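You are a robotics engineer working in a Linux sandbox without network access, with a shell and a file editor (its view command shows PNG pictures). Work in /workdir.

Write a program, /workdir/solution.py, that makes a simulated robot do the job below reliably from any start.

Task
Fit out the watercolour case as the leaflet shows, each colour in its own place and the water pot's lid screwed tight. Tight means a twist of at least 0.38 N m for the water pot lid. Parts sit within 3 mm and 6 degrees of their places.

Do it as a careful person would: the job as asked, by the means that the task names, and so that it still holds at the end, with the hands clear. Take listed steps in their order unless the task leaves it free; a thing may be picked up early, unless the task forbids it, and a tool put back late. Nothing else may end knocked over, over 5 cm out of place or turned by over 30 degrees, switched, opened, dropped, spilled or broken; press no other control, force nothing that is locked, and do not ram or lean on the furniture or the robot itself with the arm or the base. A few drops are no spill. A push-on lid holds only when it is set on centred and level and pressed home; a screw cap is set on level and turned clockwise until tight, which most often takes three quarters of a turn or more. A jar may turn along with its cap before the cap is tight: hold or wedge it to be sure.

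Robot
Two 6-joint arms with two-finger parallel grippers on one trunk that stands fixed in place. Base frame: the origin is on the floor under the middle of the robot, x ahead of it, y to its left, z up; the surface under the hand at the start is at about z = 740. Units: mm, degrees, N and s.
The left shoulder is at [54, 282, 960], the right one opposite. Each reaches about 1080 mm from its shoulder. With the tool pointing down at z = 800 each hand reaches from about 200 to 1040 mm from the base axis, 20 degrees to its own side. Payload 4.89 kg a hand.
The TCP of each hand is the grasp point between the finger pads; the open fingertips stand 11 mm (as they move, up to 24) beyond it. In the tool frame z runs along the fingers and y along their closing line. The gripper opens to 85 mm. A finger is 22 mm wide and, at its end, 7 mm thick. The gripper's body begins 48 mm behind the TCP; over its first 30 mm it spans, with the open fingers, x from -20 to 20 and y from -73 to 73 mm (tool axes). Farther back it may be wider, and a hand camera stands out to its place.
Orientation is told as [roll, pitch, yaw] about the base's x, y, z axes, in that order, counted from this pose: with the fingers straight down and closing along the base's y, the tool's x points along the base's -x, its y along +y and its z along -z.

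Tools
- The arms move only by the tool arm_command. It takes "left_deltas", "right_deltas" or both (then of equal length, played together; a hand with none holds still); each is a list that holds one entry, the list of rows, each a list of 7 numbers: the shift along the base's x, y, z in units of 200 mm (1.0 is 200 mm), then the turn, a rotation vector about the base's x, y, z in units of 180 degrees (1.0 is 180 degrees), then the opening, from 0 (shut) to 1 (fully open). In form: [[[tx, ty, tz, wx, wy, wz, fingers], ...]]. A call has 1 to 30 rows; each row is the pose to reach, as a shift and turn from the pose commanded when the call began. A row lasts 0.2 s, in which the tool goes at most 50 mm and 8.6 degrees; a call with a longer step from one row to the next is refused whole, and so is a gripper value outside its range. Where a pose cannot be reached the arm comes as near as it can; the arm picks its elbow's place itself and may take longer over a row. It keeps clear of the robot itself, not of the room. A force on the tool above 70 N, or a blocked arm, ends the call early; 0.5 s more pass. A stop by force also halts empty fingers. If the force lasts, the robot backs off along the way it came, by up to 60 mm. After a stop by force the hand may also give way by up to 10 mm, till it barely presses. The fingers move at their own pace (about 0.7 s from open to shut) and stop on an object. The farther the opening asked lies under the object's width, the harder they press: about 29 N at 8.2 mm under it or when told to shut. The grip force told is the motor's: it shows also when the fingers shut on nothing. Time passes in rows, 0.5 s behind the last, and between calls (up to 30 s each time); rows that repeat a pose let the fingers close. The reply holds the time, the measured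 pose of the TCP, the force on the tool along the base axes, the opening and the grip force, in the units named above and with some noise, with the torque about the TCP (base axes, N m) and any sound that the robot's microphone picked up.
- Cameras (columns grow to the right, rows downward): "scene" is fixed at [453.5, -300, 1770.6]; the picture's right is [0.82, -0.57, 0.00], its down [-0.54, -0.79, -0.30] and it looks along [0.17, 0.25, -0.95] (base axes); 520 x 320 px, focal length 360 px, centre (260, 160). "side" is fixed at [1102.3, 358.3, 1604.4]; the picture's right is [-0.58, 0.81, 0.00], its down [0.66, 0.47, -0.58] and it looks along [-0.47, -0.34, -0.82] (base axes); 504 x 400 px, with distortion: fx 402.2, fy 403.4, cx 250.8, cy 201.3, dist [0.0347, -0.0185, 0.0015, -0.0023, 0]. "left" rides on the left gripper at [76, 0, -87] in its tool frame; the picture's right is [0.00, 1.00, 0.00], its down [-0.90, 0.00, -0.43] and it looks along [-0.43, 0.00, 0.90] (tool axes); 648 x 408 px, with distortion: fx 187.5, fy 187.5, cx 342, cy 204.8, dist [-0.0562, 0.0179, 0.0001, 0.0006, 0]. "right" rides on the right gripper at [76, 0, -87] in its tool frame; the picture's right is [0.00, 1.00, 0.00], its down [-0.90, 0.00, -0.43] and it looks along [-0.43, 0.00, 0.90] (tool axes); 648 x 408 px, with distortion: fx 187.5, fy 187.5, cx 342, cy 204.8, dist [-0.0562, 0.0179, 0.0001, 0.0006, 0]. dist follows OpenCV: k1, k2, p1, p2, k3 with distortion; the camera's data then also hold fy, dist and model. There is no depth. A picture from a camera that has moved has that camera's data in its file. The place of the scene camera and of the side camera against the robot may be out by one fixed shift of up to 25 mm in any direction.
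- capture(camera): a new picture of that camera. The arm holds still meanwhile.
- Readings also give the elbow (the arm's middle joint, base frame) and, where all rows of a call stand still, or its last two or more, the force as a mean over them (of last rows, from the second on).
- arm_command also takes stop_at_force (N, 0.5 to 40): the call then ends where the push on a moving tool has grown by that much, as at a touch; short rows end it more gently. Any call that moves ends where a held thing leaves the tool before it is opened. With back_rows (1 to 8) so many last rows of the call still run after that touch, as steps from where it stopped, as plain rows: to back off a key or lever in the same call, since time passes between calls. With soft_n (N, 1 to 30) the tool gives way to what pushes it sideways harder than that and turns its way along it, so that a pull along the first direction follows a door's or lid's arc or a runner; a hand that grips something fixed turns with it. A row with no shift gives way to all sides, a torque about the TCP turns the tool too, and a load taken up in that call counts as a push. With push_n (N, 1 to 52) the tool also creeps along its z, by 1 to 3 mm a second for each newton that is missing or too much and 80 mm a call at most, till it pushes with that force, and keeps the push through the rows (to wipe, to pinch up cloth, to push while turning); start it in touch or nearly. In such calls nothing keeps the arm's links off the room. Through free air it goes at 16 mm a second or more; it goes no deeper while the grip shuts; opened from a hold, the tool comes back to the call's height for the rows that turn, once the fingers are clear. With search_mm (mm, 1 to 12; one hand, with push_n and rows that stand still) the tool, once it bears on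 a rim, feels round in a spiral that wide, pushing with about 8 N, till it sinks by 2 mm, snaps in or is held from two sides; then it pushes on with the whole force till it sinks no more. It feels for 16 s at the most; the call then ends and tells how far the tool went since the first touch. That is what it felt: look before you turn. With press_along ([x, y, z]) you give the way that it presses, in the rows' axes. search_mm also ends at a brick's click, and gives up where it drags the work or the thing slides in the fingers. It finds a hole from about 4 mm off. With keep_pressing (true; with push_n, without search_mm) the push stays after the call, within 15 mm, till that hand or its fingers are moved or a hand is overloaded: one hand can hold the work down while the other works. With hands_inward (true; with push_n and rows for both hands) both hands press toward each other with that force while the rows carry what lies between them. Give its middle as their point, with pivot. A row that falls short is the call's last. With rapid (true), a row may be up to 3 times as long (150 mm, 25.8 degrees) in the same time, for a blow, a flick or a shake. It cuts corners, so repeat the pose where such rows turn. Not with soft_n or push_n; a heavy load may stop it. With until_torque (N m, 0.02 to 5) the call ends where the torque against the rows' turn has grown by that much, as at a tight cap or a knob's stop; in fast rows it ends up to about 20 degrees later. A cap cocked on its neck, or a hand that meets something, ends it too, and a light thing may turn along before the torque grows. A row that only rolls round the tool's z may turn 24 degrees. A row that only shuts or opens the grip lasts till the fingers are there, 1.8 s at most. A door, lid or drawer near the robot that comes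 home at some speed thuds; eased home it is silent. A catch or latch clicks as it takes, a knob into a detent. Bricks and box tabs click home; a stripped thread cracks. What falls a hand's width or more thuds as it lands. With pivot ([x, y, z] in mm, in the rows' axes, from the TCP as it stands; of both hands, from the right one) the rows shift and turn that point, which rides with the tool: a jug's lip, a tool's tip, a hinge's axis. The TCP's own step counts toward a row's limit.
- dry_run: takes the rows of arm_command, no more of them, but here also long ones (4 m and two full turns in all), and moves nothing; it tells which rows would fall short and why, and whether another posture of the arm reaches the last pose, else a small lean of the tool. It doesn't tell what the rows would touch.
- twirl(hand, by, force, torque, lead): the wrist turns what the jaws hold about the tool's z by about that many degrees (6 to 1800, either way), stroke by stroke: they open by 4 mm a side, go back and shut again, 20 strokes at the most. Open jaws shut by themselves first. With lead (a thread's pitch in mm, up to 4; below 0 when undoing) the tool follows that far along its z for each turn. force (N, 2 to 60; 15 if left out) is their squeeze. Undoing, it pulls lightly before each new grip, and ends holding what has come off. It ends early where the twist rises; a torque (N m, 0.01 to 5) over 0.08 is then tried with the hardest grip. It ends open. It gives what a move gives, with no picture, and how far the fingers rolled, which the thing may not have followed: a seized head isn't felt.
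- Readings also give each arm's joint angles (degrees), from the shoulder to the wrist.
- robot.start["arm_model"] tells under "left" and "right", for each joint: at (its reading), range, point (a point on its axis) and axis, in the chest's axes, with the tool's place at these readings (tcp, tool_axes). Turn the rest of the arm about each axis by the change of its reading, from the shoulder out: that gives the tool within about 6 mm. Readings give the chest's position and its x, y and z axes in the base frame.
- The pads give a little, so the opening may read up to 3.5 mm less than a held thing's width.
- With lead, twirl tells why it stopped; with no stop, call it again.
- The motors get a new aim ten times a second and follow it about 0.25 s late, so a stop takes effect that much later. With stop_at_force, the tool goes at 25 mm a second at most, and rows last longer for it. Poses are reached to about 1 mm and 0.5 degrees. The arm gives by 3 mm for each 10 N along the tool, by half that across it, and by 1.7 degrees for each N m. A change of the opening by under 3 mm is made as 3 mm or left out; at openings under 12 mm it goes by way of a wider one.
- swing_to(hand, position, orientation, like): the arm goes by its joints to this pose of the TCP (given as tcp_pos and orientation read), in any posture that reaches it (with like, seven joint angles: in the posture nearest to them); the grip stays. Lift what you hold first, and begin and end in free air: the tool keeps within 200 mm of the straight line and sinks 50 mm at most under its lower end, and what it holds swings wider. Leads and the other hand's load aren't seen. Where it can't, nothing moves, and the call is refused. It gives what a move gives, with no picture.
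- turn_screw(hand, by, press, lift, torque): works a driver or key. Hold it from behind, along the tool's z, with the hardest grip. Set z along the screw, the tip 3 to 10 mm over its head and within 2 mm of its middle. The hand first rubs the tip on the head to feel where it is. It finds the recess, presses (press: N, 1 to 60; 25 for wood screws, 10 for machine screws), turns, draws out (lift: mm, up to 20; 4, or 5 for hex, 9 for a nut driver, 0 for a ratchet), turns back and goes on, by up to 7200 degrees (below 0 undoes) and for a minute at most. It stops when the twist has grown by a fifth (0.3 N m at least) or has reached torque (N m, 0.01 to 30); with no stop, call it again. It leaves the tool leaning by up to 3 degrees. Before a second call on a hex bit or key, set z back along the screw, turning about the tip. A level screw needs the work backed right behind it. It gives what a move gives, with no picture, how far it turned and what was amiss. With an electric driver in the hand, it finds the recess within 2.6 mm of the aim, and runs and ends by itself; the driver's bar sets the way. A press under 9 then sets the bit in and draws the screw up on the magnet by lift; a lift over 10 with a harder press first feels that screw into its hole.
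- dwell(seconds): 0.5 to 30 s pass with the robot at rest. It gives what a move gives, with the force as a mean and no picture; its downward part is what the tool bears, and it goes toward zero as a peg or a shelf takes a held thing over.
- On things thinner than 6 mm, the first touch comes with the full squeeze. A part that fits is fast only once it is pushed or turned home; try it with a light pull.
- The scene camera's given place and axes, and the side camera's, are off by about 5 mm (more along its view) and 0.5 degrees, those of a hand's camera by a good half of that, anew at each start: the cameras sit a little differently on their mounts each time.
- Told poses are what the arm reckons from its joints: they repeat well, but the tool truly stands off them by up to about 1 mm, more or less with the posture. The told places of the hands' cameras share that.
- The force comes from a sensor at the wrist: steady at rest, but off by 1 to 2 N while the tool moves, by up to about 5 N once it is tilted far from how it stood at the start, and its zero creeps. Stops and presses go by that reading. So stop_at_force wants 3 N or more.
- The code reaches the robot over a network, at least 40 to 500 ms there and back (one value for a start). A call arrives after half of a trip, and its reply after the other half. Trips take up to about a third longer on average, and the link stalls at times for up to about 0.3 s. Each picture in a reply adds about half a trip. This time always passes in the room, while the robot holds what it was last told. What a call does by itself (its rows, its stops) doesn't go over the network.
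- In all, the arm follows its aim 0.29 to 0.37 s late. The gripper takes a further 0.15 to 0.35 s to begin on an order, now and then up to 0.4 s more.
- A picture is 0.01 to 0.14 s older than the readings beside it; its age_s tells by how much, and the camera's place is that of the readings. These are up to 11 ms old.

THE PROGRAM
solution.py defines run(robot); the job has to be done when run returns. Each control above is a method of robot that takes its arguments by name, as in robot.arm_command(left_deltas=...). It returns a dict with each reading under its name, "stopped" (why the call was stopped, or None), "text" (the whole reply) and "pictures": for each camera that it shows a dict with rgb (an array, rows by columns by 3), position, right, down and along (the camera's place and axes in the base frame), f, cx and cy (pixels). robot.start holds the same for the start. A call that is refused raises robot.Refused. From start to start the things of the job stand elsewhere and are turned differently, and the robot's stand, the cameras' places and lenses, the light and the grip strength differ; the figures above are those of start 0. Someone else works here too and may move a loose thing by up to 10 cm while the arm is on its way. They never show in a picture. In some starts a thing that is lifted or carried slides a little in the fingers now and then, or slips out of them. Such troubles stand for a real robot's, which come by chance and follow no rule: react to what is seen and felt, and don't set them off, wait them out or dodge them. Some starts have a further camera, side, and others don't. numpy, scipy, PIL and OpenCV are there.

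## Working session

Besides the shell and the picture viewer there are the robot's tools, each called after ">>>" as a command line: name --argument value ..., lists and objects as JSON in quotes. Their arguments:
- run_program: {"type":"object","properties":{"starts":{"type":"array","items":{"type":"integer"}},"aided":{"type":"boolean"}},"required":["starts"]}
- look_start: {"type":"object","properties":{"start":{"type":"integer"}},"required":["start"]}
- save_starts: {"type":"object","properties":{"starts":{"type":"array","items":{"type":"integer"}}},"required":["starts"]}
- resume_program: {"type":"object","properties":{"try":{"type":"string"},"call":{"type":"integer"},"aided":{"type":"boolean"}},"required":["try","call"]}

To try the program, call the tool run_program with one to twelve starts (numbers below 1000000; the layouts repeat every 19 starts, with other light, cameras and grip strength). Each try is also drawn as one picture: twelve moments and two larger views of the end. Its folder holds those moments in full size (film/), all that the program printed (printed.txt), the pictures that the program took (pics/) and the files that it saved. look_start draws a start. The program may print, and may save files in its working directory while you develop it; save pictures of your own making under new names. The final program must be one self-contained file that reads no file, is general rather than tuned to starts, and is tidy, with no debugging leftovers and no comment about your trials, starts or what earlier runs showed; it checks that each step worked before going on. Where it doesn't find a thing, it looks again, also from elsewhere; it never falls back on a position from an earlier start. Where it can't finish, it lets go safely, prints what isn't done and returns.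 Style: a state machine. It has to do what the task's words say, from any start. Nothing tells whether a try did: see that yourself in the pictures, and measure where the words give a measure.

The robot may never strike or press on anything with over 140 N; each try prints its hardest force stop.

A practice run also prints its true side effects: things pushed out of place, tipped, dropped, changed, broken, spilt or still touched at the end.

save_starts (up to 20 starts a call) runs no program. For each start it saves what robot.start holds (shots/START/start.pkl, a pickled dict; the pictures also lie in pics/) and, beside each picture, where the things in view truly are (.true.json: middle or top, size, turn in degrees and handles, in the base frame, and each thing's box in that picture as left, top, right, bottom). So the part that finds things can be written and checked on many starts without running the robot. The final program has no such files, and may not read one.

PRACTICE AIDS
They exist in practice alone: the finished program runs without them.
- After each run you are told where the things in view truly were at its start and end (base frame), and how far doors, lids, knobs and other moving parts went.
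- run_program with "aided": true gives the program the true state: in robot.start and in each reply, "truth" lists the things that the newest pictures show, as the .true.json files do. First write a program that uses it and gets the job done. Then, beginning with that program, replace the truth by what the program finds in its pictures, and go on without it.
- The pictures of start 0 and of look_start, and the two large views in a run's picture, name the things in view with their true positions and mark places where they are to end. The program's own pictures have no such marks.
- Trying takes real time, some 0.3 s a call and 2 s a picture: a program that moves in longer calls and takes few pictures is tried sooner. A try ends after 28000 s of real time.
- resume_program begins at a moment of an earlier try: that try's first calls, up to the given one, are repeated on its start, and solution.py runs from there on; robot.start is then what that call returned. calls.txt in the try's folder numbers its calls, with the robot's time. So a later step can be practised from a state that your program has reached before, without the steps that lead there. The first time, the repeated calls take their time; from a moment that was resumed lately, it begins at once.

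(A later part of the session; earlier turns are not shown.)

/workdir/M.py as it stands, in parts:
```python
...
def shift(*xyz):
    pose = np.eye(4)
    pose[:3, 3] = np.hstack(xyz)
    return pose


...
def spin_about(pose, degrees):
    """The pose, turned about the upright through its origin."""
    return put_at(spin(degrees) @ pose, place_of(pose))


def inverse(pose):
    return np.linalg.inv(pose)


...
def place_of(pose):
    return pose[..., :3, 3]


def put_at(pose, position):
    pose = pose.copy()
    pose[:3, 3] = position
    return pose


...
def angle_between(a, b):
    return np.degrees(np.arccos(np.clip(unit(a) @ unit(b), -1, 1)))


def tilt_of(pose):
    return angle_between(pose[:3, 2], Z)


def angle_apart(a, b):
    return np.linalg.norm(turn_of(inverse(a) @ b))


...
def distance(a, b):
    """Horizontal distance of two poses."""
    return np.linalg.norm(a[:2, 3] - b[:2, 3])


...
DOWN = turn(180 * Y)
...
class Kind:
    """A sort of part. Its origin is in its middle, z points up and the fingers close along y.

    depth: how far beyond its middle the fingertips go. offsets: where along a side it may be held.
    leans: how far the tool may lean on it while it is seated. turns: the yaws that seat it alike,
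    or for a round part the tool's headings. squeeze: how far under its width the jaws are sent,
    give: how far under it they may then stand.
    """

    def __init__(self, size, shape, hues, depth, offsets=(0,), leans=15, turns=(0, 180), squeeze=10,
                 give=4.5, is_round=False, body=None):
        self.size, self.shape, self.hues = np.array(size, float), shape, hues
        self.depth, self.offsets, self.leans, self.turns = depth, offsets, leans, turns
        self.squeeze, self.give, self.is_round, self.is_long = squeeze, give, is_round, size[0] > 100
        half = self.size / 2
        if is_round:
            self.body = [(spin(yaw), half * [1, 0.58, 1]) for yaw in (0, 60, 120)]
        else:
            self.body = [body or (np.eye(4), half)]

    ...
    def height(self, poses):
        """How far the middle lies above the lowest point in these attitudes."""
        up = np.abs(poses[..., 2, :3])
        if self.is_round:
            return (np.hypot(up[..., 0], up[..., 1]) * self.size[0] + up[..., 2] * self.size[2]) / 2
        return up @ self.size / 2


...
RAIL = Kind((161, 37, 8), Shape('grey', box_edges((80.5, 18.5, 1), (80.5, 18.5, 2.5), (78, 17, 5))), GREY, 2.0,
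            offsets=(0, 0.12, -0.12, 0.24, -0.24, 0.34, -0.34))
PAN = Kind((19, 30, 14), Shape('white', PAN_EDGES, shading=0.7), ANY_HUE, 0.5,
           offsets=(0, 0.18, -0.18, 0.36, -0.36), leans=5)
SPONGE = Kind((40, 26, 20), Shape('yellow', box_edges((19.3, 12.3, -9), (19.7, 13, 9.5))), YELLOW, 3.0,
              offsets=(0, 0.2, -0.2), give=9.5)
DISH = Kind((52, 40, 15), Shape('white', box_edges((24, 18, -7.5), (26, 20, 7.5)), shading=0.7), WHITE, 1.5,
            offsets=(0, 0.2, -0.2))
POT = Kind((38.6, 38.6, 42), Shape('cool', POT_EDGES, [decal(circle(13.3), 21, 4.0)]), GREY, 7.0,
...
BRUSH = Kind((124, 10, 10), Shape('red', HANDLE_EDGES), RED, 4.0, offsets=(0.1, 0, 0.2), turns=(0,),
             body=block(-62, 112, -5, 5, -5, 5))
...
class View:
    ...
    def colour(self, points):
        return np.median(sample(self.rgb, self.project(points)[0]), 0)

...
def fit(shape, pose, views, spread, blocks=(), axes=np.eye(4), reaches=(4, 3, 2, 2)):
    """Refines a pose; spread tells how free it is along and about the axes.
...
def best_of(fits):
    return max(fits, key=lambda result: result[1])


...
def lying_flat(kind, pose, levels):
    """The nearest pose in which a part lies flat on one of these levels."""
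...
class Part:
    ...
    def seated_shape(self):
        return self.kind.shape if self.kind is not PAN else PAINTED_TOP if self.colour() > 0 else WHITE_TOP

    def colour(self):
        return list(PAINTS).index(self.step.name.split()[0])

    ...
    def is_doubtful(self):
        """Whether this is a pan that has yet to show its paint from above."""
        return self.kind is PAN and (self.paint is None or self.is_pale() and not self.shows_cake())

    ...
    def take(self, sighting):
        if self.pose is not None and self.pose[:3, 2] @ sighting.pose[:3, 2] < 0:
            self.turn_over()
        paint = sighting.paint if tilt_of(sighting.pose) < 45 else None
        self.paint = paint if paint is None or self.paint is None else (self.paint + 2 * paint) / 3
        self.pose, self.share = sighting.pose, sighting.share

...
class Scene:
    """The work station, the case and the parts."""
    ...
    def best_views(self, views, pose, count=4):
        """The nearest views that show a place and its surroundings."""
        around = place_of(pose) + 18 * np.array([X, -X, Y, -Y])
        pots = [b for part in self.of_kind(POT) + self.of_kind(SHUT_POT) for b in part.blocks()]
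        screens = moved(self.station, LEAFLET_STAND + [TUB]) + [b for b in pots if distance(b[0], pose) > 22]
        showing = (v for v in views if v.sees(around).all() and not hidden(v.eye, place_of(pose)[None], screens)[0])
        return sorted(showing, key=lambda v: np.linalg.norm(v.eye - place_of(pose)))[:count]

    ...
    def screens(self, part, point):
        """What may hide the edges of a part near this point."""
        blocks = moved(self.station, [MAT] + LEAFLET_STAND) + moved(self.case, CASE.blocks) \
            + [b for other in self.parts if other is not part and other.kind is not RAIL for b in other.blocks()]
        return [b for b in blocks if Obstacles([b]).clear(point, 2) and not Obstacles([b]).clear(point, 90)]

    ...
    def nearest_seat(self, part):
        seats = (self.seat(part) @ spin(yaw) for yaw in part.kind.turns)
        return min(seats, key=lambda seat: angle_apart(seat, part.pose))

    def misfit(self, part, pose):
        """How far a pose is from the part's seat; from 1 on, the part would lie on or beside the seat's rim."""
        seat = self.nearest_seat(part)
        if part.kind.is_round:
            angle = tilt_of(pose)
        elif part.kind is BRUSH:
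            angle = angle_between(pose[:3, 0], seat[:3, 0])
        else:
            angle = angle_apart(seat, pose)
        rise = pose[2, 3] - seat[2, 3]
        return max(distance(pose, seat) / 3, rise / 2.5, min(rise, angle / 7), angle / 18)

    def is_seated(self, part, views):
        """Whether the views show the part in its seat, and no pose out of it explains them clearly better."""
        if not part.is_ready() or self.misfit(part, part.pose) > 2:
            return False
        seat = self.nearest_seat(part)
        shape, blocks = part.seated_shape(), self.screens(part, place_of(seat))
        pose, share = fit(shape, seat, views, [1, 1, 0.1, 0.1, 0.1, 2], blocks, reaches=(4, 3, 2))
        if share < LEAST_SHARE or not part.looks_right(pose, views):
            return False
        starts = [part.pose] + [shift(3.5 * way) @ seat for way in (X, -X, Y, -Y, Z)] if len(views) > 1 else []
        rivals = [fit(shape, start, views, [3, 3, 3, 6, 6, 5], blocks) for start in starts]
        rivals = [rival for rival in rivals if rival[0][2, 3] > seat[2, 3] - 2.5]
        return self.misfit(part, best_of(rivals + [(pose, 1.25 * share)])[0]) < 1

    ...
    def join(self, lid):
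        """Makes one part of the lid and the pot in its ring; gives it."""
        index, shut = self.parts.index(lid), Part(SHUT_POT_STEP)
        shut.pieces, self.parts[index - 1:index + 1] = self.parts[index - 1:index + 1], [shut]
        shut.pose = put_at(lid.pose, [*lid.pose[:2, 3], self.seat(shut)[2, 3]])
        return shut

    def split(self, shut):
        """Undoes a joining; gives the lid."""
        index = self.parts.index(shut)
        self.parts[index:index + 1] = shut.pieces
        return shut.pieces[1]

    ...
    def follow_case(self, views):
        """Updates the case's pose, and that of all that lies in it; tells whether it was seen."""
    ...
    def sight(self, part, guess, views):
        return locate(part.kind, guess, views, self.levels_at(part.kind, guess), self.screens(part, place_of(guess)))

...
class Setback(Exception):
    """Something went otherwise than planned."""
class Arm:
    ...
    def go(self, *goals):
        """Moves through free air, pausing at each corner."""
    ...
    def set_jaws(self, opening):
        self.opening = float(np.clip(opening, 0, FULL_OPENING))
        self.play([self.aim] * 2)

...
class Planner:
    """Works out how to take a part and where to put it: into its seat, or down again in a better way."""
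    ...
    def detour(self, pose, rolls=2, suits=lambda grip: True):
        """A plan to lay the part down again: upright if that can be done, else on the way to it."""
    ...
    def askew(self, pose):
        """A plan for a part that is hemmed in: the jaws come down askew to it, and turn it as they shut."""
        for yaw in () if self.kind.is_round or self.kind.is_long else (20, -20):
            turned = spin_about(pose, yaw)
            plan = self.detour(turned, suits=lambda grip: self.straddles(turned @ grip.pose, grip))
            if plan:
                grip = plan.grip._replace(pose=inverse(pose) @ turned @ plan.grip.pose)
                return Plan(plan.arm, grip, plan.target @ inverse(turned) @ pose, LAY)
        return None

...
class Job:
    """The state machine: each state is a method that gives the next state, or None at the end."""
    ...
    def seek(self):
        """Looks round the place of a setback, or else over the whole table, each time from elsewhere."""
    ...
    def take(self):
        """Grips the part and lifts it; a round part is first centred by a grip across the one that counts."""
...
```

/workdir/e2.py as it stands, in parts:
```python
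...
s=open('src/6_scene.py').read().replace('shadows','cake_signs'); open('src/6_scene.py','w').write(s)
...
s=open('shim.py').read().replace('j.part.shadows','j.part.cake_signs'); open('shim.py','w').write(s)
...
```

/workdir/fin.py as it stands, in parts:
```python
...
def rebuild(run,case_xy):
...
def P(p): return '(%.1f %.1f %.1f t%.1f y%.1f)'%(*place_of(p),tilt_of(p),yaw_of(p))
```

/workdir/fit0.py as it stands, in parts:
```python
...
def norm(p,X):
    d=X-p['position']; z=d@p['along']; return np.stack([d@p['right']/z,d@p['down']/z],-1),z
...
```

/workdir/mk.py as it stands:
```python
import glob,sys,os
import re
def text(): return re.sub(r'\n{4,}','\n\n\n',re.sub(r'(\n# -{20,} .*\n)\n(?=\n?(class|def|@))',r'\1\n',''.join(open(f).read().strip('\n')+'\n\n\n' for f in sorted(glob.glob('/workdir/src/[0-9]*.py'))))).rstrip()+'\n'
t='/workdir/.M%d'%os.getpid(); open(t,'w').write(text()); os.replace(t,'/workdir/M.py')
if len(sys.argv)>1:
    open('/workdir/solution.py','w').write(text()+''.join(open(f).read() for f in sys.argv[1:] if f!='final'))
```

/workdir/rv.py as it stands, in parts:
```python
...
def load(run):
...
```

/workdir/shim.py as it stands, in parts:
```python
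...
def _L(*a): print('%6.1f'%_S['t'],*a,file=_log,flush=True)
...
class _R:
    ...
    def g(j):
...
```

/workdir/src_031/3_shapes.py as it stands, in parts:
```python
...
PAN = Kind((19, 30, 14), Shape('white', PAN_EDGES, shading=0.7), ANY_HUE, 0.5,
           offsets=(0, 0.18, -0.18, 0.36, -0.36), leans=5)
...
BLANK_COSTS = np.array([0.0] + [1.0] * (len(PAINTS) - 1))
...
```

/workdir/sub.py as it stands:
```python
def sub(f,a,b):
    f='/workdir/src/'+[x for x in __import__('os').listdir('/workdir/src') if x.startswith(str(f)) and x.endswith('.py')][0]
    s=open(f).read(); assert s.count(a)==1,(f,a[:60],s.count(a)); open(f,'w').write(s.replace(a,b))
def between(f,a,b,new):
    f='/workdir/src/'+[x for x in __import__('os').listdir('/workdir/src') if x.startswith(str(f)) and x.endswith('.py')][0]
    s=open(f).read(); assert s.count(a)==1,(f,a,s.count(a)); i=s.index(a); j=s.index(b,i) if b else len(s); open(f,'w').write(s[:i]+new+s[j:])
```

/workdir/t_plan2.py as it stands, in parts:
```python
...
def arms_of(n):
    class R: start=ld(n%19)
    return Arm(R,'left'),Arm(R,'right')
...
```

View /workdir/v/a.png

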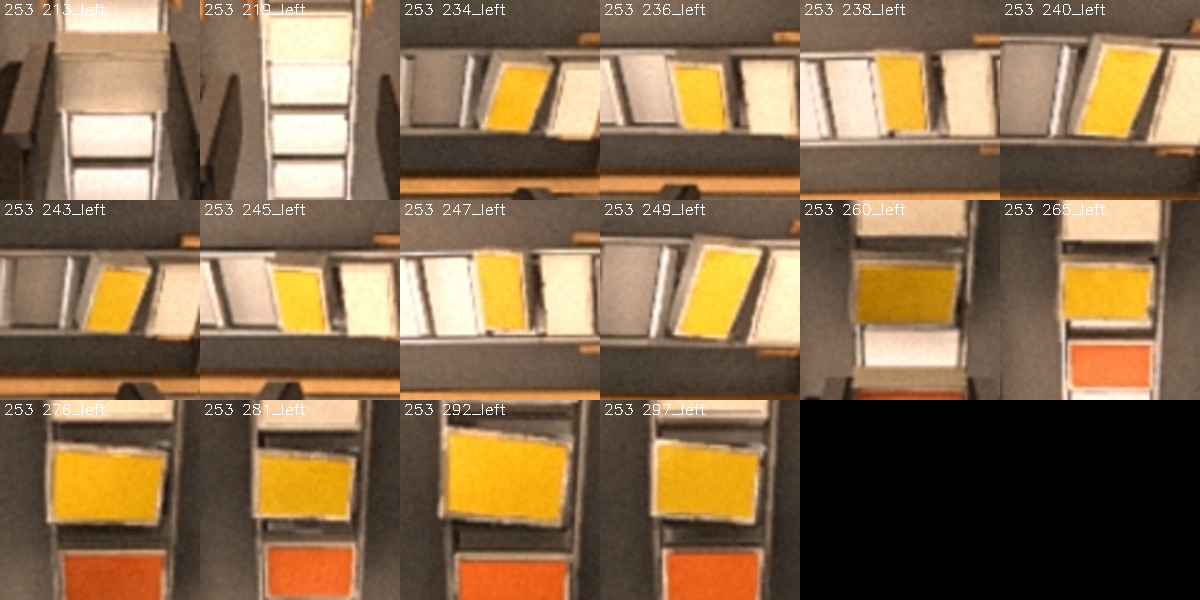

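```bash
cd /workdir && export OMP_NUM_THREADS=1 && cat > s83.py <<'E'
from fin import *
from t_plan2 import arms_of
case,F,get=rebuild('031_start253',(815,40))
def mkscene(upto):
    sc=Scene(case)
    for i,p in enumerate(sc.parts):
        if i<upto and i!=3: p.pose=sc.seat(p); p.seated=True; p.cake_signs=[2,None]; p.paint=BLANK_COSTS if p.kind is PAN and i==2 else (1-np.eye(12)[p.colour()] if p.kind is PAN else None)
    return sc
def detail(sc,part,views):
    seat=sc.nearest_seat(part); shape,blocks=part.seated_shape(),sc.screens(part,place_of(seat))
    pose,share=fit(shape,seat,views,[1,1,.1,.1,.1,2],blocks,reaches=(4,3,2))
    starts=[part.pose]+[shift(3.5*w)@seat for w in (X,-X,Y,-Y,Z)]
    rv=[fit(shape,s,views,[3,3,3,6,6,5],blocks) for s in starts]; r=best_of(rv)
    return 'seatfit %s %.2f m%.2f | rival %s %.2f m%.2f ang %.1f'%(P(inverse(seat)@pose),share,sc.misfit(part,pose),P(inverse(seat)@r[0]),r[1],sc.misfit(part,r[0]),angle_apart(seat,r[0]))
if __name__=='__main__':
  fs=sorted(F)
  for upto,ns in ((3,(234,236,238,240)),(3,(243,245,247,249)),(14,(679,681,683,685)),(14,(688,690,692,694)),(14,(696,698,700,702))):
    sc=mkscene(upto); vs=[get(n) for n in ns]; sc.follow_case(vs); p=sc.parts[3]
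    p.take(sc.sight(p,sc.seat(p),vs)); print(ns,P(p.pose),'%.2f'%p.share,'misfit %.2f'%sc.misfit(p,p.pose),sc.is_seated(p,vs)); print('   ',detail(sc,p,vs))
    for way in (Planner.direct,Planner.detour,Planner.nudge,Planner.askew):
        t0=time.time(); pl=way(Planner(sc,arms_of(253),p),p.pose); print('     ',way.__name__,pl and (pl.arm.name,P(p.pose@pl.grip.pose@DOWN),pl.grip[1:]),'%.1f'%(time.time()-t0),end='')
    print()
E
python s83.py; sed -n 1,95p src/3_shapes.py
```

```text
(234, 236, 238, 240) (859.1 135.4 768.0 t8.6 y86.1) 0.66 misfit 1.14 False
    seatfit (0.4 1.0 0.0 t0.0 y-1.4) 0.47 m0.35 | rival (0.7 2.5 1.3 t9.5 y-4.1) 0.68 m1.30 ang 10.4
      direct None 0.2      detour None 2.5      nudge None 1.3      askew None 4.7
(243, 245, 247, 249) (859.1 135.5 768.2 t8.4 y85.8) 0.68 misfit 1.25 False
    seatfit (0.3 1.2 0.0 t0.0 y-1.9) 0.50 m0.40 | rival (0.6 2.5 1.5 t9.1 y-4.6) 0.72 m1.46 ang 10.2
      direct ('left', '(862.9 138.4 792.4 t8.4 y85.8)', (np.float64(30.0), np.float64(44.0))) 0.1      detour ('left', '(862.9 138.4 792.4 t8.4 y85.8)', (np.float64(30.0), np.float64(44.0))) 0.3      nudge None 1.4      askew ('left', '(863.5 132.9 792.4 t8.4 y-74.2)', (np.float64(30.0), np.float64(44.0))) 0.4
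(679, 681, 683, 685) (859.1 135.1 768.2 t9.6 y86.4) 0.70 misfit 1.33 False
    seatfit (-0.0 0.7 0.0 t0.0 y-1.0) 0.53 m0.22 | rival (0.4 2.0 1.5 t10.0 y-3.7) 0.78 m1.49 ang 10.6
      direct None 0.2      detour None 2.7      nudge None 1.5      askew None 5.3
(688, 690, 692, 694) (859.4 135.2 767.8 t9.0 y85.9) 0.70 misfit 0.93 False
    seatfit (0.2 0.6 0.0 t0.0 y-2.6) 0.52 m0.20 | rival (0.3 2.1 1.2 t9.8 y-4.0) 0.76 m1.18 ang 10.6
      direct None 0.2      detour None 2.5      nudge None 1.5      askew None 5.2
(696, 698, 700, 702) (859.3 135.3 767.7 t10.4 y86.2) 0.69 misfit 0.84 False
    seatfit (0.4 0.1 0.0 t0.0 y-4.6) 0.52 m0.26 | rival (0.4 2.1 1.3 t10.3 y-3.7) 0.71 m1.27 ang 11.0
      direct None 0.2      detour None 2.6      nudge None 1.5      askew None 5.4

# ---------------------------------------------------------------- shapes

def circle(radius, sides=24):
    angles = np.arange(sides) * 2 * np.pi / sides
    return radius * np.c_[np.cos(angles), np.sin(angles)]


def rectangle(x, y):
    return np.array([[x, y], [-x, y], [-x, -y], [x, -y]], float)


def stack(*layers):
    """The corners of a convex body, from (outline, height) pairs."""
    return np.vstack([np.c_[outline, np.full(len(outline), z)] for outline, z in layers])


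def ridges(vertices, spacing, most=80):
    """Samples on the edges of a convex piece: point, tangent and both faces' normals."""
    hull = ConvexHull(vertices)
    samples = []
    for a, neighbours in enumerate(hull.neighbors):
        for k, b in enumerate(neighbours):
            n1, n2 = hull.equations[[a, b], :3]
            if a < b and n1 @ n2 < 0.9999:
                p, q = vertices[np.delete(hull.simplices[a], k)]
                count = np.clip(round(np.linalg.norm(q - p) / spacing), 1, most)
                samples += [[p + (q - p) * (i + 0.5) / count, unit(np.cross(n1, n2)), n1, n2]
                            for i in range(count)]
    return np.array(samples)


def decal(outline, z, spacing):
    """Samples round a dark patch on a top face; the outline runs anticlockwise."""
    samples = []
    for p, q in zip(outline, np.roll(outline, -1, 0)):
        count = max(1, round(np.linalg.norm(q - p) / spacing))
        samples += [[[*(p + (q - p) * (i + 0.5) / count), z], [*unit(p - q), 0], Z, Z]
                    for i in range(count)]
    return np.array(samples)


class Shape:
    """The edges that a part shows, and the tint that sets it off from what lies round it."""

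    def __init__(self, tint, solid, patches=(), shading=0.0, blocks=()):
        samples = np.vstack([solid, *patches])
        self.tint, self.shading, self.blocks = tint, shading, list(blocks)
        self.points, self.tangents = samples[:, 0], samples[:, 1]
        self.normals = samples[:, 2:].swapaxes(0, 1)
        self.values = np.ones((2, len(samples)))
        self.values[1, len(solid):] = 0

    def steps(self, poses, eye, every=1):
        """For each pose and sample the expected step in tint across the edge; 0 if unseen."""
        local = np.einsum('hji,hj->hi', poses[:, :3, :3], eye - place_of(poses))
        grazing = 0.06 * np.linalg.norm(local, axis=1, keepdims=True)
        seen = []
        for normals, values in zip(self.normals[:, ::every], self.values[:, ::every]):
            facing = local @ normals.T - (self.points[::every] * normals).sum(1) > grazing
            seen.append(facing * values * (1 + self.shading * poses[:, 2, :3] @ normals.T))
        step = seen[0] - seen[1]
        return np.sign(step) * (np.abs(step) > 0.25)


def box_edges(*profile):
    """The edges of a box-like body, from (half length, half width, height) triples."""
    return ridges(stack(*((rectangle(x, y), z) for x, y, z in profile)), 3.0, 18)


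def round_edges(*profile):
    """The edges of a round body, from (radius, height) pairs."""
    return ridges(stack(*((circle(radius), z) for radius, z in profile)), 4.0)


# ---------------------------------------------------------------- the kit and its leaflet

# The case's frame: origin in the middle of its underside, x to its back, y to its left.
FLOOR, WALL_HEIGHT = 8.0, 18.0
RAIL_ROWS, RAIL_Y, CELL_PITCH = (45.0, -16.0), 55.5, 26.0
SPONGE_AT, DISH_AT, RING_AT = (46.0, -56.3), (-17.0, -88.2), (46.0, -114.2)
FORK_X, FORK_YS = -64.0, (-20.0, 60.0)
CASE_WALLS = [wall for s in (1, -1) for wall in (block(s * 84.4, s * 92, -153, 153, 0, WALL_HEIGHT),
                                                 block(-92, 92, s * 145.1, s * 153, 0, WALL_HEIGHT))]


def case_blocks():
    blocks = list(CASE_WALLS)
    for s in (1, -1):
        for x in RAIL_ROWS:
            y = RAIL_Y + s * 80.9
            blocks.append(block(x - 22.8, x + 22.8, y, y + s * 3.7, FLOOR, 13))
            blocks += [block(x + q * 19.15, x + q * 22.85, y, y - s * 14.6, FLOOR, 13) for q in (1, -1)]
        for (x, y), a, b in ((SPONGE_AT, 20.75, 13.7), (DISH_AT, 20.75, 26.75)):
            blocks += [block(x + s * a, x + s * (a + 2.8), y - b - 2.8, y + b + 2.8, FLOOR, 12),
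```

```bash
cd /workdir && export OMP_NUM_THREADS=1 && cat > s84.py <<'E'
from fin import *
import re
def casexy(run):
    return CASES[run]
C={250:(714,40),251:(815,-10),252:(715,-9),253:(816,40),254:(665,-10),255:(813,39),256:(715,-160),257:(665,40),258:(715,40),259:(665,-60),260:(815,-160),261:(815,-10)}
def full(case):
    sc=Scene(case); sc.parts[-2].pose=sc.seat(sc.parts[-2]); sh=sc.join(sc.parts[-2]); sh.is_tight=True
    for i,p in enumerate(sc.parts):
        p.pose=sc.seat(p); p.seated=True; p.cake_signs=[2,None]
        if p.kind is PAN: p.paint=1-np.eye(12)[p.colour()]
    return sc
def stats(sc,part,views):
    seat=sc.nearest_seat(part); shape,blocks=part.seated_shape(),sc.screens(part,place_of(seat))
    pose,share=fit(shape,seat,views,[1,1,.1,.1,.1,2],blocks,reaches=(4,3,2))
    starts=[part.pose]+[shift(3.5*w)@seat for w in (X,-X,Y,-Y,Z)]
    rv=[fit(shape,s,views,[3,3,3,6,6,5],blocks) for s in starts]; rv=[r for r in rv if r[0][2,3]>seat[2,3]-2.5] or [(pose,share)]; r=best_of(rv)
    ang=tilt_of(r[0]) if part.kind.is_round else angle_between(r[0][:3,0],seat[:3,0]) if part.kind is BRUSH else angle_apart(seat,r[0])
    return share,r[1]/share,distance(r[0],seat),r[0][2,3]-seat[2,3],ang,sc.misfit(part,r[0])
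if __name__=='__main__':
  out=[]
  for n in eval(sys.argv[1]):
    if n>=250:
        case,F,get=rebuild('031_start%d'%n,C[n]); vs=[get(k) for k in sorted(F)[-4:]]
    else:
        V=load(sys.argv[2]+'_start%d'%n); ks=sorted(V)[-4:]; vs=[V[k]['view'] for k in ks]; case=V[ks[0]]['case']
    sc=full(case); sc.follow_case(sc.best_views(vs,sc.case))
    for p in sc.parts[2:]:
        near=sc.best_views(vs,p.pose)
        if len(near)>1 and np.linalg.norm(near[1].eye-place_of(p.pose))<280: out.append((n,p.step.name,len(near),*stats(sc,p,near)))
        else: print(n,p.step.name,'not checked',len(near))
  pickle.dump(out,open('cache/seat%s.pkl'%sys.argv[2],'wb'))
E
(python s84.py 'range(250,262)' 031 > o1.txt 2>&1 & python s84.py 'range(221,233)' 029 > o2.txt 2>&1; wait; cat o1.txt o2.txt); python - <<'E'
import pickle,numpy as np
o=pickle.load(open('/workdir/cache/seat031.pkl','rb'))+pickle.load(open('/workdir/cache/seat029.pkl','rb'))
for k in ('pan','sponge','dish','pot','brush'):
    a=[r for r in o if r[1].endswith(k)]; A=np.array([r[3:] for r in a]); print(k,len(a),'share ratio dist rise ang misfit')
    for q in (0,5,50,95,100): print('  ',q,np.percentile(A,q,axis=0).round(2))
    for r in sorted(a,key=lambda r:-r[7])[:6]: print('      ',r[:3],np.round(r[3:],2))
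E
```

```text
Traceback (most recent call last):
  File "/workdir/s84.py", line 21, in <module>
    for n in eval(sys.argv[1]):
                  ^^^
NameError: name 'sys' is not defined. Did you forget to import 'sys'?
Traceback (most recent call last):
  File "/workdir/s84.py", line 21, in <module>
    for n in eval(sys.argv[1]):
                  ^^^
NameError: name 'sys' is not defined. Did you forget to import 'sys'?
Traceback (most recent call last):
  File "<stdin>", line 2, in <module>
FileNotFoundError: [Errno 2] No such file or directory: '/workdir/cache/seat031.pkl'
```

```bash
cd /workdir && export OMP_NUM_THREADS=1 && sed -i 's/^import re/import re,sys/' s84.py && cat > s85.py <<'E'
import pickle,numpy as np
o=pickle.load(open('/workdir/cache/seat031.pkl','rb'))+pickle.load(open('/workdir/cache/seat029.pkl','rb'))
for k in ('pan','sponge','dish','pot','brush'):
    a=[r for r in o if r[1].endswith(k)]; A=np.array([r[3:] for r in a]); print(k,len(a),'share ratio dist rise ang misfit')
    for q in (0,5,50,95,100): print('  ',q,np.percentile(A,q,axis=0).round(2))
    for r in sorted(a,key=lambda r:-r[7])[:6]: print('      ',r[:3],np.round(r[3:],2))
E
(python s84.py 'range(250,262)' 031 > o1.txt 2>&1 & python s84.py 'range(221,233)' 029 > o2.txt 2>&1; wait; cat o1.txt o2.txt); python s85.py
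```

```text
pan 288 share ratio dist rise ang misfit
   0 [ 0.49  1.    0.06 -1.72  0.28  0.05]
   5 [ 0.63  1.01  0.16 -1.38  0.54  0.09]
   50 [ 0.73  1.07  0.61 -0.79  1.52  0.21]
   95 [0.83 1.17 1.37 0.13 3.88 0.47]
   100 [ 0.88  1.38  2.28  1.46 10.99  1.27]
       (253, 'yellow pan', 4) [ 0.52  1.38  2.16  1.27 10.99  1.27]
       (221, 'teal pan', 3) [ 0.75  1.1   0.14 -0.5   6.46  0.36]
       (258, 'teal pan', 3) [ 0.76  1.09  0.36 -0.56  5.65  0.31]
       (223, 'teal pan', 4) [ 0.76  1.06  0.8  -0.27  5.61  0.31]
       (232, 'blue pan', 4) [0.74 1.11 1.27 0.62 5.39 0.62]
       (250, 'teal pan', 2) [0.72 1.13 1.58 1.46 5.39 0.77]
sponge 24 share ratio dist rise ang misfit
   0 [ 0.5   1.08  0.11 -2.06  1.3   0.14]
   5 [ 0.53  1.11  0.14 -2.    2.26  0.15]
   50 [ 0.59  1.17  1.01 -1.    3.89  0.36]
   95 [0.63 1.27 1.53 1.04 8.68 1.04]
   100 [ 0.65  1.33  1.78  2.61 11.38  1.1 ]
       (227, 'sponge', 4) [ 0.57  1.19  1.55 -0.16 11.38  0.63]
       (230, 'sponge', 3) [0.6  1.1  1.78 0.83 8.8  0.83]
       (256, 'sponge', 4) [0.6  1.12 1.42 1.08 8.03 1.08]
       (229, 'sponge', 3) [0.61 1.17 1.04 2.61 7.7  1.1 ]
       (259, 'sponge', 4) [ 0.55  1.27  1.18 -1.53  7.38  0.41]
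       (252, 'sponge', 3) [0.57 1.17 1.01 0.08 7.24 0.4 ]
dish 24 share ratio dist rise ang misfit
   0 [ 0.63  0.96  0.12 -1.56  0.61  0.09]
   5 [ 0.66  1.03  0.22 -0.96  0.79  0.09]
   50 [ 0.73  1.1   0.47 -0.52  1.27  0.18]
   95 [0.77 1.17 0.93 0.64 1.82 0.32]
   100 [0.78 1.19 1.06 0.71 1.97 0.35]
       (229, 'dish', 3) [0.73 1.06 0.24 0.71 1.97 0.29]
       (258, 'dish', 3) [ 0.71  1.12  0.69 -0.61  1.83  0.23]
       (225, 'dish', 4) [ 0.71  1.1   0.12 -0.82  1.78  0.1 ]
       (221, 'dish', 3) [0.68 1.16 0.6  0.04 1.64 0.2 ]
       (250, 'dish', 2) [ 0.73  1.1   0.28 -0.46  1.54  0.09]
       (223, 'dish', 4) [ 0.72  1.13  0.26 -0.5   1.52  0.09]
pot 24 share ratio dist rise ang misfit
   0 [ 0.47  0.99  0.25 -1.4   0.12  0.08]
   5 [ 0.54  1.01  0.34 -1.24  0.36  0.12]
   50 [ 0.62  1.07  0.6  -0.72  0.71  0.2 ]
   95 [0.67 1.17 1.02 0.18 2.27 0.34]
   100 [0.68 1.42 1.16 0.3  5.58 0.39]
       (227, 'shut water pot', 4) [0.47 1.42 1.04 0.3  5.58 0.35]
       (231, 'shut water pot', 4) [ 0.58  1.09  0.84 -0.69  2.32  0.28]
       (225, 'shut water pot', 4) [ 0.6   1.17  0.69 -1.15  1.95  0.23]
       (232, 'shut water pot', 4) [ 0.65  1.05  0.85 -0.64  1.53  0.28]
       (251, 'shut water pot', 4) [ 0.67  1.03  0.71 -0.16  1.37  0.24]
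       (256, 'shut water pot', 4) [0.61 1.03 0.34 0.21 1.35 0.19]
brush 24 share ratio dist rise ang misfit
   0 [0.66 1.06 0.34 1.13 0.96 0.45]
   5 [0.69 1.06 0.36 1.16 1.09 0.46]
   50 [0.83 1.09 0.94 1.63 1.5  0.65]
   95 [0.87 1.12 2.04 2.02 1.87 0.84]
   100 [0.87 1.14 2.71 2.11 2.01 0.9 ]
       (228, 'brush', 2) [0.83 1.07 0.72 1.44 2.01 0.57]
       (260, 'brush', 2) [0.83 1.09 1.09 1.66 1.89 0.67]
       (221, 'brush', 2) [0.79 1.09 0.74 1.53 1.76 0.61]
       (254, 'brush', 2) [0.87 1.06 1.31 1.13 1.76 0.45]
       (255, 'brush', 2) [0.82 1.1  1.76 1.35 1.72 0.59]
       (253, 'brush', 2) [0.85 1.09 0.42 1.41 1.7  0.57]
```

```bash
cd /workdir && export OMP_NUM_THREADS=1 && python - <<'E'
from sub import *
sub(3,"""    give: how far under it they may then stand.
""","""    give: how far under it they may then stand. slack: how far it may seem turned though it lies in its seat.
""")
sub(3,"give=4.5, is_round=False, body=None):","give=4.5, slack=18, is_round=False, body=None):")
sub(3,"self.depth, self.offsets, self.leans, self.turns = depth, offsets, leans, turns","self.depth, self.offsets, self.leans, self.turns, self.slack = depth, offsets, leans, turns, slack")
sub(3,"offsets=(0, 0.18, -0.18, 0.36, -0.36), leans=5)","offsets=(0, 0.18, -0.18, 0.36, -0.36), leans=5, slack=7.5)")
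sub(3,"""WHITE, 1.5,
            offsets=(0, 0.2, -0.2))""","""WHITE, 1.5,
            offsets=(0, 0.2, -0.2), slack=4)""")
sub(6,"min(rise, angle / 7), angle / 18)","min(rise, angle / 7), angle / part.kind.slack)")
sub(6,"""        return self.misfit(part, best_of(rivals + [(pose, 1.25 * share)])[0]) < 1""","""        favour = 1.1 if part.kind in (PAN, DISH) else 1.25
        return self.misfit(part, best_of(rivals + [(pose, favour * share)])[0]) < 1""")
between(8,'''        """A plan for a part that is hemmed in:''',"            plan = self.detour(turned",'''        """A plan for a part that is cocked or hemmed in: the jaws come down askew to it, and turn it as they shut."""
        level = lying_flat(self.kind, pose, [pose[2, 3] - self.kind.height(pose)])
        yaws = () if self.kind.is_round or self.kind.is_long else (20, -20)
        for turned in [put_at(level, place_of(pose))] + [spin_about(pose, yaw) for yaw in yaws]:
''')
E
python mk.py; python s83.py; cat shim.py chaos2.py
```

```text
(234, 236, 238, 240) (859.1 135.4 768.0 t8.6 y86.1) 0.66 misfit 1.26 False
    seatfit (0.4 1.0 0.0 t0.0 y-1.4) 0.47 m0.35 | rival (0.7 2.5 1.3 t9.5 y-4.1) 0.68 m1.38 ang 10.4
      direct None 0.2      detour None 2.4      nudge None 1.3      askew ('left', '(859.1 135.4 791.1 t0.0 y86.1)', (np.float64(30.0), np.float64(44.0))) 0.2
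(243, 245, 247, 249) (859.1 135.5 768.2 t8.4 y85.8) 0.68 misfit 1.25 False
    seatfit (0.3 1.2 0.0 t0.0 y-1.9) 0.50 m0.40 | rival (0.6 2.5 1.5 t9.1 y-4.6) 0.72 m1.46 ang 10.2
      direct ('left', '(862.9 138.4 792.4 t8.4 y85.8)', (np.float64(30.0), np.float64(44.0))) 0.1      detour ('left', '(862.9 138.4 792.4 t8.4 y85.8)', (np.float64(30.0), np.float64(44.0))) 0.3      nudge None 1.4      askew ('left', '(859.1 135.5 791.2 t0.0 y85.8)', (np.float64(30.0), np.float64(44.0))) 0.2
(679, 681, 683, 685) (859.1 135.1 768.2 t9.6 y86.4) 0.70 misfit 1.36 False
    seatfit (-0.0 0.7 0.0 t0.0 y-1.0) 0.53 m0.22 | rival (0.4 2.0 1.5 t10.0 y-3.7) 0.78 m1.49 ang 10.6
      direct None 0.2      detour None 2.9      nudge None 1.6      askew ('left', '(859.1 135.1 791.2 t0.0 y86.4)', (np.float64(30.0), np.float64(44.0))) 0.2
(688, 690, 692, 694) (859.4 135.2 767.8 t9.0 y85.9) 0.70 misfit 1.31 False
    seatfit (0.2 0.6 0.0 t0.0 y-2.6) 0.52 m0.35 | rival (0.3 2.1 1.2 t9.8 y-4.0) 0.76 m1.41 ang 10.6
      direct None 0.2      detour None 2.5      nudge None 1.5      askew ('left', '(859.4 135.2 790.8 t0.0 y85.9)', (np.float64(30.0), np.float64(44.0))) 0.1
(696, 698, 700, 702) (859.3 135.3 767.7 t10.4 y86.2) 0.69 misfit 1.47 False
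    seatfit (0.4 0.1 0.0 t0.0 y-4.6) 0.52 m0.62 | rival (0.4 2.1 1.3 t10.3 y-3.7) 0.71 m1.46 ang 11.0
      direct None 0.2      detour None 2.8      nudge None 1.6      askew ('left', '(859.3 135.3 790.7 t0.0 y86.2)', (np.float64(30.0), np.float64(44.0))) 0.2


# ======== dev shim
import pickle as _pk, time as _tm, traceback as _tb
_log=open('log.txt','w'); _V=[]; _S={'state':'','t':0,'truth':{},'n':0}
def _L(*a): print('%6.1f'%_S['t'],*a,file=_log,flush=True)
def _p(T): return 'None' if T is None else '(%.1f %.1f %.1f|t%.1f y%.1f)'%(*place_of(T),tilt_of(T),yaw_of(T))
def _t(T): return '(%.1f %.1f %.1f|t%.1f h%.1f)'%(*place_of(T),angle_between(T[:3,2],-Z),heading_of(T))
class _R:
    def __init__(s,r): s.r=r; s.start=r.start; s.Refused=r.Refused
    def arm_command(s,**k):
        h='left' if 'left_deltas' in k else 'right'; r=s.r.arm_command(**k); _S['t']=r['t']; _S['n']+=1; rows=k[h+'_deltas'][0]
        _L('   #%d'%_S['n'],h[0],len(rows),{a:b for a,b in k.items() if 'deltas' not in a} or '','o%.0f'%(rows[-1][6]*85),r[h+'_tcp_pos'],r[h+'_orientation'],'F',r[h+'_force'],'T',r[h+'_wrist_torque'],'w',r[h+'_width'],r[h+'_grasp_force'],r['stopped'] or '',
           ' '.join(l for l in r['text'].split('\n') if any(w in l for w in('sound','search','short','felt','heard','note'))))
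        return r
    def capture(s,**k):
        r=s.r.capture(**k); _S['n']+=1; _S['truth']=r.get('truth'); _S['pic']=r['pictures'][k['camera']]; return r
_look=Arm.look
def _lk(a):
    v=_look(a); j=_S['job']; p=j.part; sc=j.scene
    _V.append(dict(note=_S.get('note'),n=_S['n'],hand=a.name,pic={**{k:x for k,x in _S['pic'].items() if k!='rgb'},'position':place_of(v.told)},mount=a.mount,wood=a.wood,tool=a.pose,width=a.width,state=_S['state'],truth=_S['truth'],
        part=p and p.step.name,case=sc and sc.case,station=sc and sc.station,parts=sc and [(q.step.name,q.pose,q.seated,q.paint) for q in sc.parts],plan=j.plan and (j.plan.grip.pose,j.plan.target,j.plan.purpose)))
    _L('   #%d pic'%_S['n'],a.name); _pk.dump(_V,open('V.pkl','wb')); return v
Arm.look=_lk
def _near(T):
    c=[t for t in (_S['truth'] or []) if 'case' not in t['name']]
    if not c or T is None: return ''
    t=min(c,key=lambda t:np.linalg.norm(t['centre']-place_of(T))); e=place_of(T)-t['centre']
    return 'TRUE %s e%s t%s y%s'%(t['name'],e.round(1),t['tilt'],t['yaw']) if np.linalg.norm(e)<25 else ''
def _wrap(name):
    f=getattr(Job,name)
    def g(j):
        _S['state']=name; _L(name,j.part and j.part.step.name,'cpu%.0f'%_tm.process_time())
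        try: r=f(j)
        except Setback as e: _L('  SETBACK',e); raise
        except ValueError: _L('  SETBACK',_tb.format_exc()); raise
        if name in('set_up','seek'):
            _L('  case',_p(j.scene.case),'mounts',[place_of(a.mount).round(1) for a in j.arms])
            for q in j.scene.parts: _L('    ',q.step.name,_p(q.pose),'%.2f'%getattr(q,'share',0),'?' if q.is_doubtful() else '','S' if q.seated else '')
        if name=='look': _L('  seen',_p(j.part.pose),'%.2f'%j.part.share,_near(j.part.pose),'plan',j.plan.arm.name,j.plan.purpose,_t(j.part.pose@j.plan.grip.pose),'>',_t(j.plan.target@j.plan.grip.pose),'w%.0f/%.0f'%j.plan.grip[1:])
        if name=='peep': _L('  shadows',j.part.cake_signs)
        return r
    setattr(Job,name,g)
for _n in 'set_up seek look peep nudge topple take bring lay seat check set_lid_on start_thread lift_pot clamp_pot tighten hand_back recover inspect finish'.split(): _wrap(_n)
_fc=Scene.follow_case
def _fcase(s,v):
    r=_fc(s,v); j=_S['job']
    if _S['state']=='bring': _L('  held',_near(j.part.pose),'case',_p(j.scene.case))
    return r
Scene.follow_case=_fcase
_lw=Job.lower
def _lower(j,d):
    h=_lw(j,d); _L('  height %.1f'%h); return h
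Job.lower=_lower
_is=Scene.is_seated
def _iss(s,p,v):
    r=_is(s,p,v)
    if not r and p.seated: _L('  NOTSEATED',p.step.name,len(v))
    return r
Scene.is_seated=_iss
def run(robot):
    j=_S['job']=Job(_R(robot))
    try: j.run()
    except Exception: _L(_tb.format_exc()); print(_tb.format_exc()[-600:])
    print('t',_S['t'],'cpu',round(_tm.process_time()))


# ======== dev: overturn a rail, drop parts, skip the pans
_ac=_R.arm_command; _done={}; _rng=[]; _flip={'on':None}
def _g(s):
    if not _rng: _rng.append(np.random.default_rng(int(np.asarray(s.start['pictures']['scene']['rgb']).sum()))); _flip['on']=_rng[0].random()<0.5
    return _rng[0]
_io=is_overturned
def is_overturned(rail,views): return bool(_flip['on']) or _io(rail,views)
_tp=Job.topple
def _topple(j):
    _flip['on']=False; return _tp(j)
Job.topple=_topple
def _chaos(s,**k):
    j=_S['job']; h='left' if 'left_deltas' in k else 'right'; rows=k[h+'_deltas'][0]; g=_g(s)
    if _flip['on'] and j.setbacks>2: _flip['on']=False
    if _S['state']=='bring' and j.holding and h==j.plan.arm.name and len(k)==1 and len(rows)>5 and j.part.step.name not in _done and j.plan.purpose==SEAT:
        _done[j.part.step.name]=1
        if g.random()<{RAIL:0.55,LID:0.4,SHUT_POT:0,BRUSH:0.4}.get(j.part.kind,0.25):
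            n=int(g.integers(len(rows)//3,len(rows)-3)); rows=[list(r) for r in rows[:n+3]]
            for r in rows[n:]: r[6]=min(1,(j.plan.grip.width+14)/85)
            r=dict(_ac(s,**{h+'_deltas':[rows]})); r['stopped']='TEST DROP'; return r
    if _S['state']=='hand_back' and h=='left' and 'hb' not in _done:
        _done['hb']=1
        if g.random()<0.6:
            _ac(s,right_deltas=[[[0,0,0,0,0,0,0.65]]*2]); r=dict(_ac(s,**k)); r['stopped']='TEST DROP'; return r
    return _ac(s,**k)
_R.arm_command=_chaos
class _End(Exception): pass
def _due(j):
    loose=[p for p in j.scene.parts if not p.seated and (p.kind is not PAN or p.in_the_way and p.pose is not None)]
    if not loose or j.setbacks>14: raise _End([p.step.name for p in loose])
    return [p for p in loose if p.in_the_way and p.pose is not None] or loose[:1]
Job.due_parts=_due
def run(robot):
    j=_S['job']=Job(_R(robot))
    try: j.run()
    except _End as e: print('END, left:',e)
    except Exception: _L(_tb.format_exc()); print(_tb.format_exc()[-600:])
    raise RuntimeError('test build')
```

```bash
cd /workdir && export OMP_NUM_THREADS=1 && cat > chaos3.py <<'E'


# ======== dev: let parts go just over their seats, do a part of the job only
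_done={}; _rng=[]
def _g(s):
    if not _rng: _rng.append(np.random.default_rng(int(np.asarray(s.start['pictures']['scene']['rgb']).sum())))
    return _rng[0]
_seat=Job.seat
def _seat2(j):
    p,(arm,grip,target,_)=j.part,j.plan; g=_g(arm.robot); nm=p.step.name
    if nm not in _done:
        _done[nm]=1
        if g.random()<{RAIL:0.25,PAN:0.8}.get(p.kind,0.7):
            a=g.uniform(0,2*np.pi); d=g.uniform(1.8,6)*np.array([np.cos(a),np.sin(a),0]); yaw=g.normal(0,1 if p.kind.is_long else 5)
            arm.go(shift(d+g.uniform(10,18)*Z)@spin_about(target@grip.pose,yaw)); arm.set_jaws(grip.width+12); _L('TEST DROP',nm,d.round(1),round(yaw))
            raise Setback('TEST DROP')
    return _seat(j)
Job.seat=_seat2
class _End(Exception): pass
_skip=('pink','purple','green','beige','brown','black','lid')
def _due(j):
    sc=j.scene; want=[p for p in sc.parts if p.step.name.split()[0] not in _skip]
    loose=[p for p in want if not p.seated]; known=[p for p in sc.parts if not p.seated and p.pose is not None]
    if j.setbacks>30: raise _End([p.step.name for p in loose])
    if not loose:
        if _done.get('ins',0)>2: raise _End([])
        _done['ins']=_done.get('ins',0)+1; j.unsure_at=sc.case; j.seek()
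        loose=[p for p in sc.parts if p.step.name.split()[0] not in _skip and not p.seated]
        if not loose: raise _End([])
    return [p for p in known if p.in_the_way]+[p for p in known if p.is_doubtful() and loose[0].kind is PAN] or loose[:1]
Job.due_parts=_due
def run(robot):
    j=_S['job']=Job(_R(robot))
    try: j.run()
    except _End as e: print('END, left:',e)
    except Exception: _L(_tb.format_exc()); print(_tb.format_exc()[-600:])
    raise RuntimeError('test build')
E
python mk.py shim.py chaos3.py && python -c "import solution" && rm -rf src_032 && cp -r src src_032
```

```text
(no output)
```

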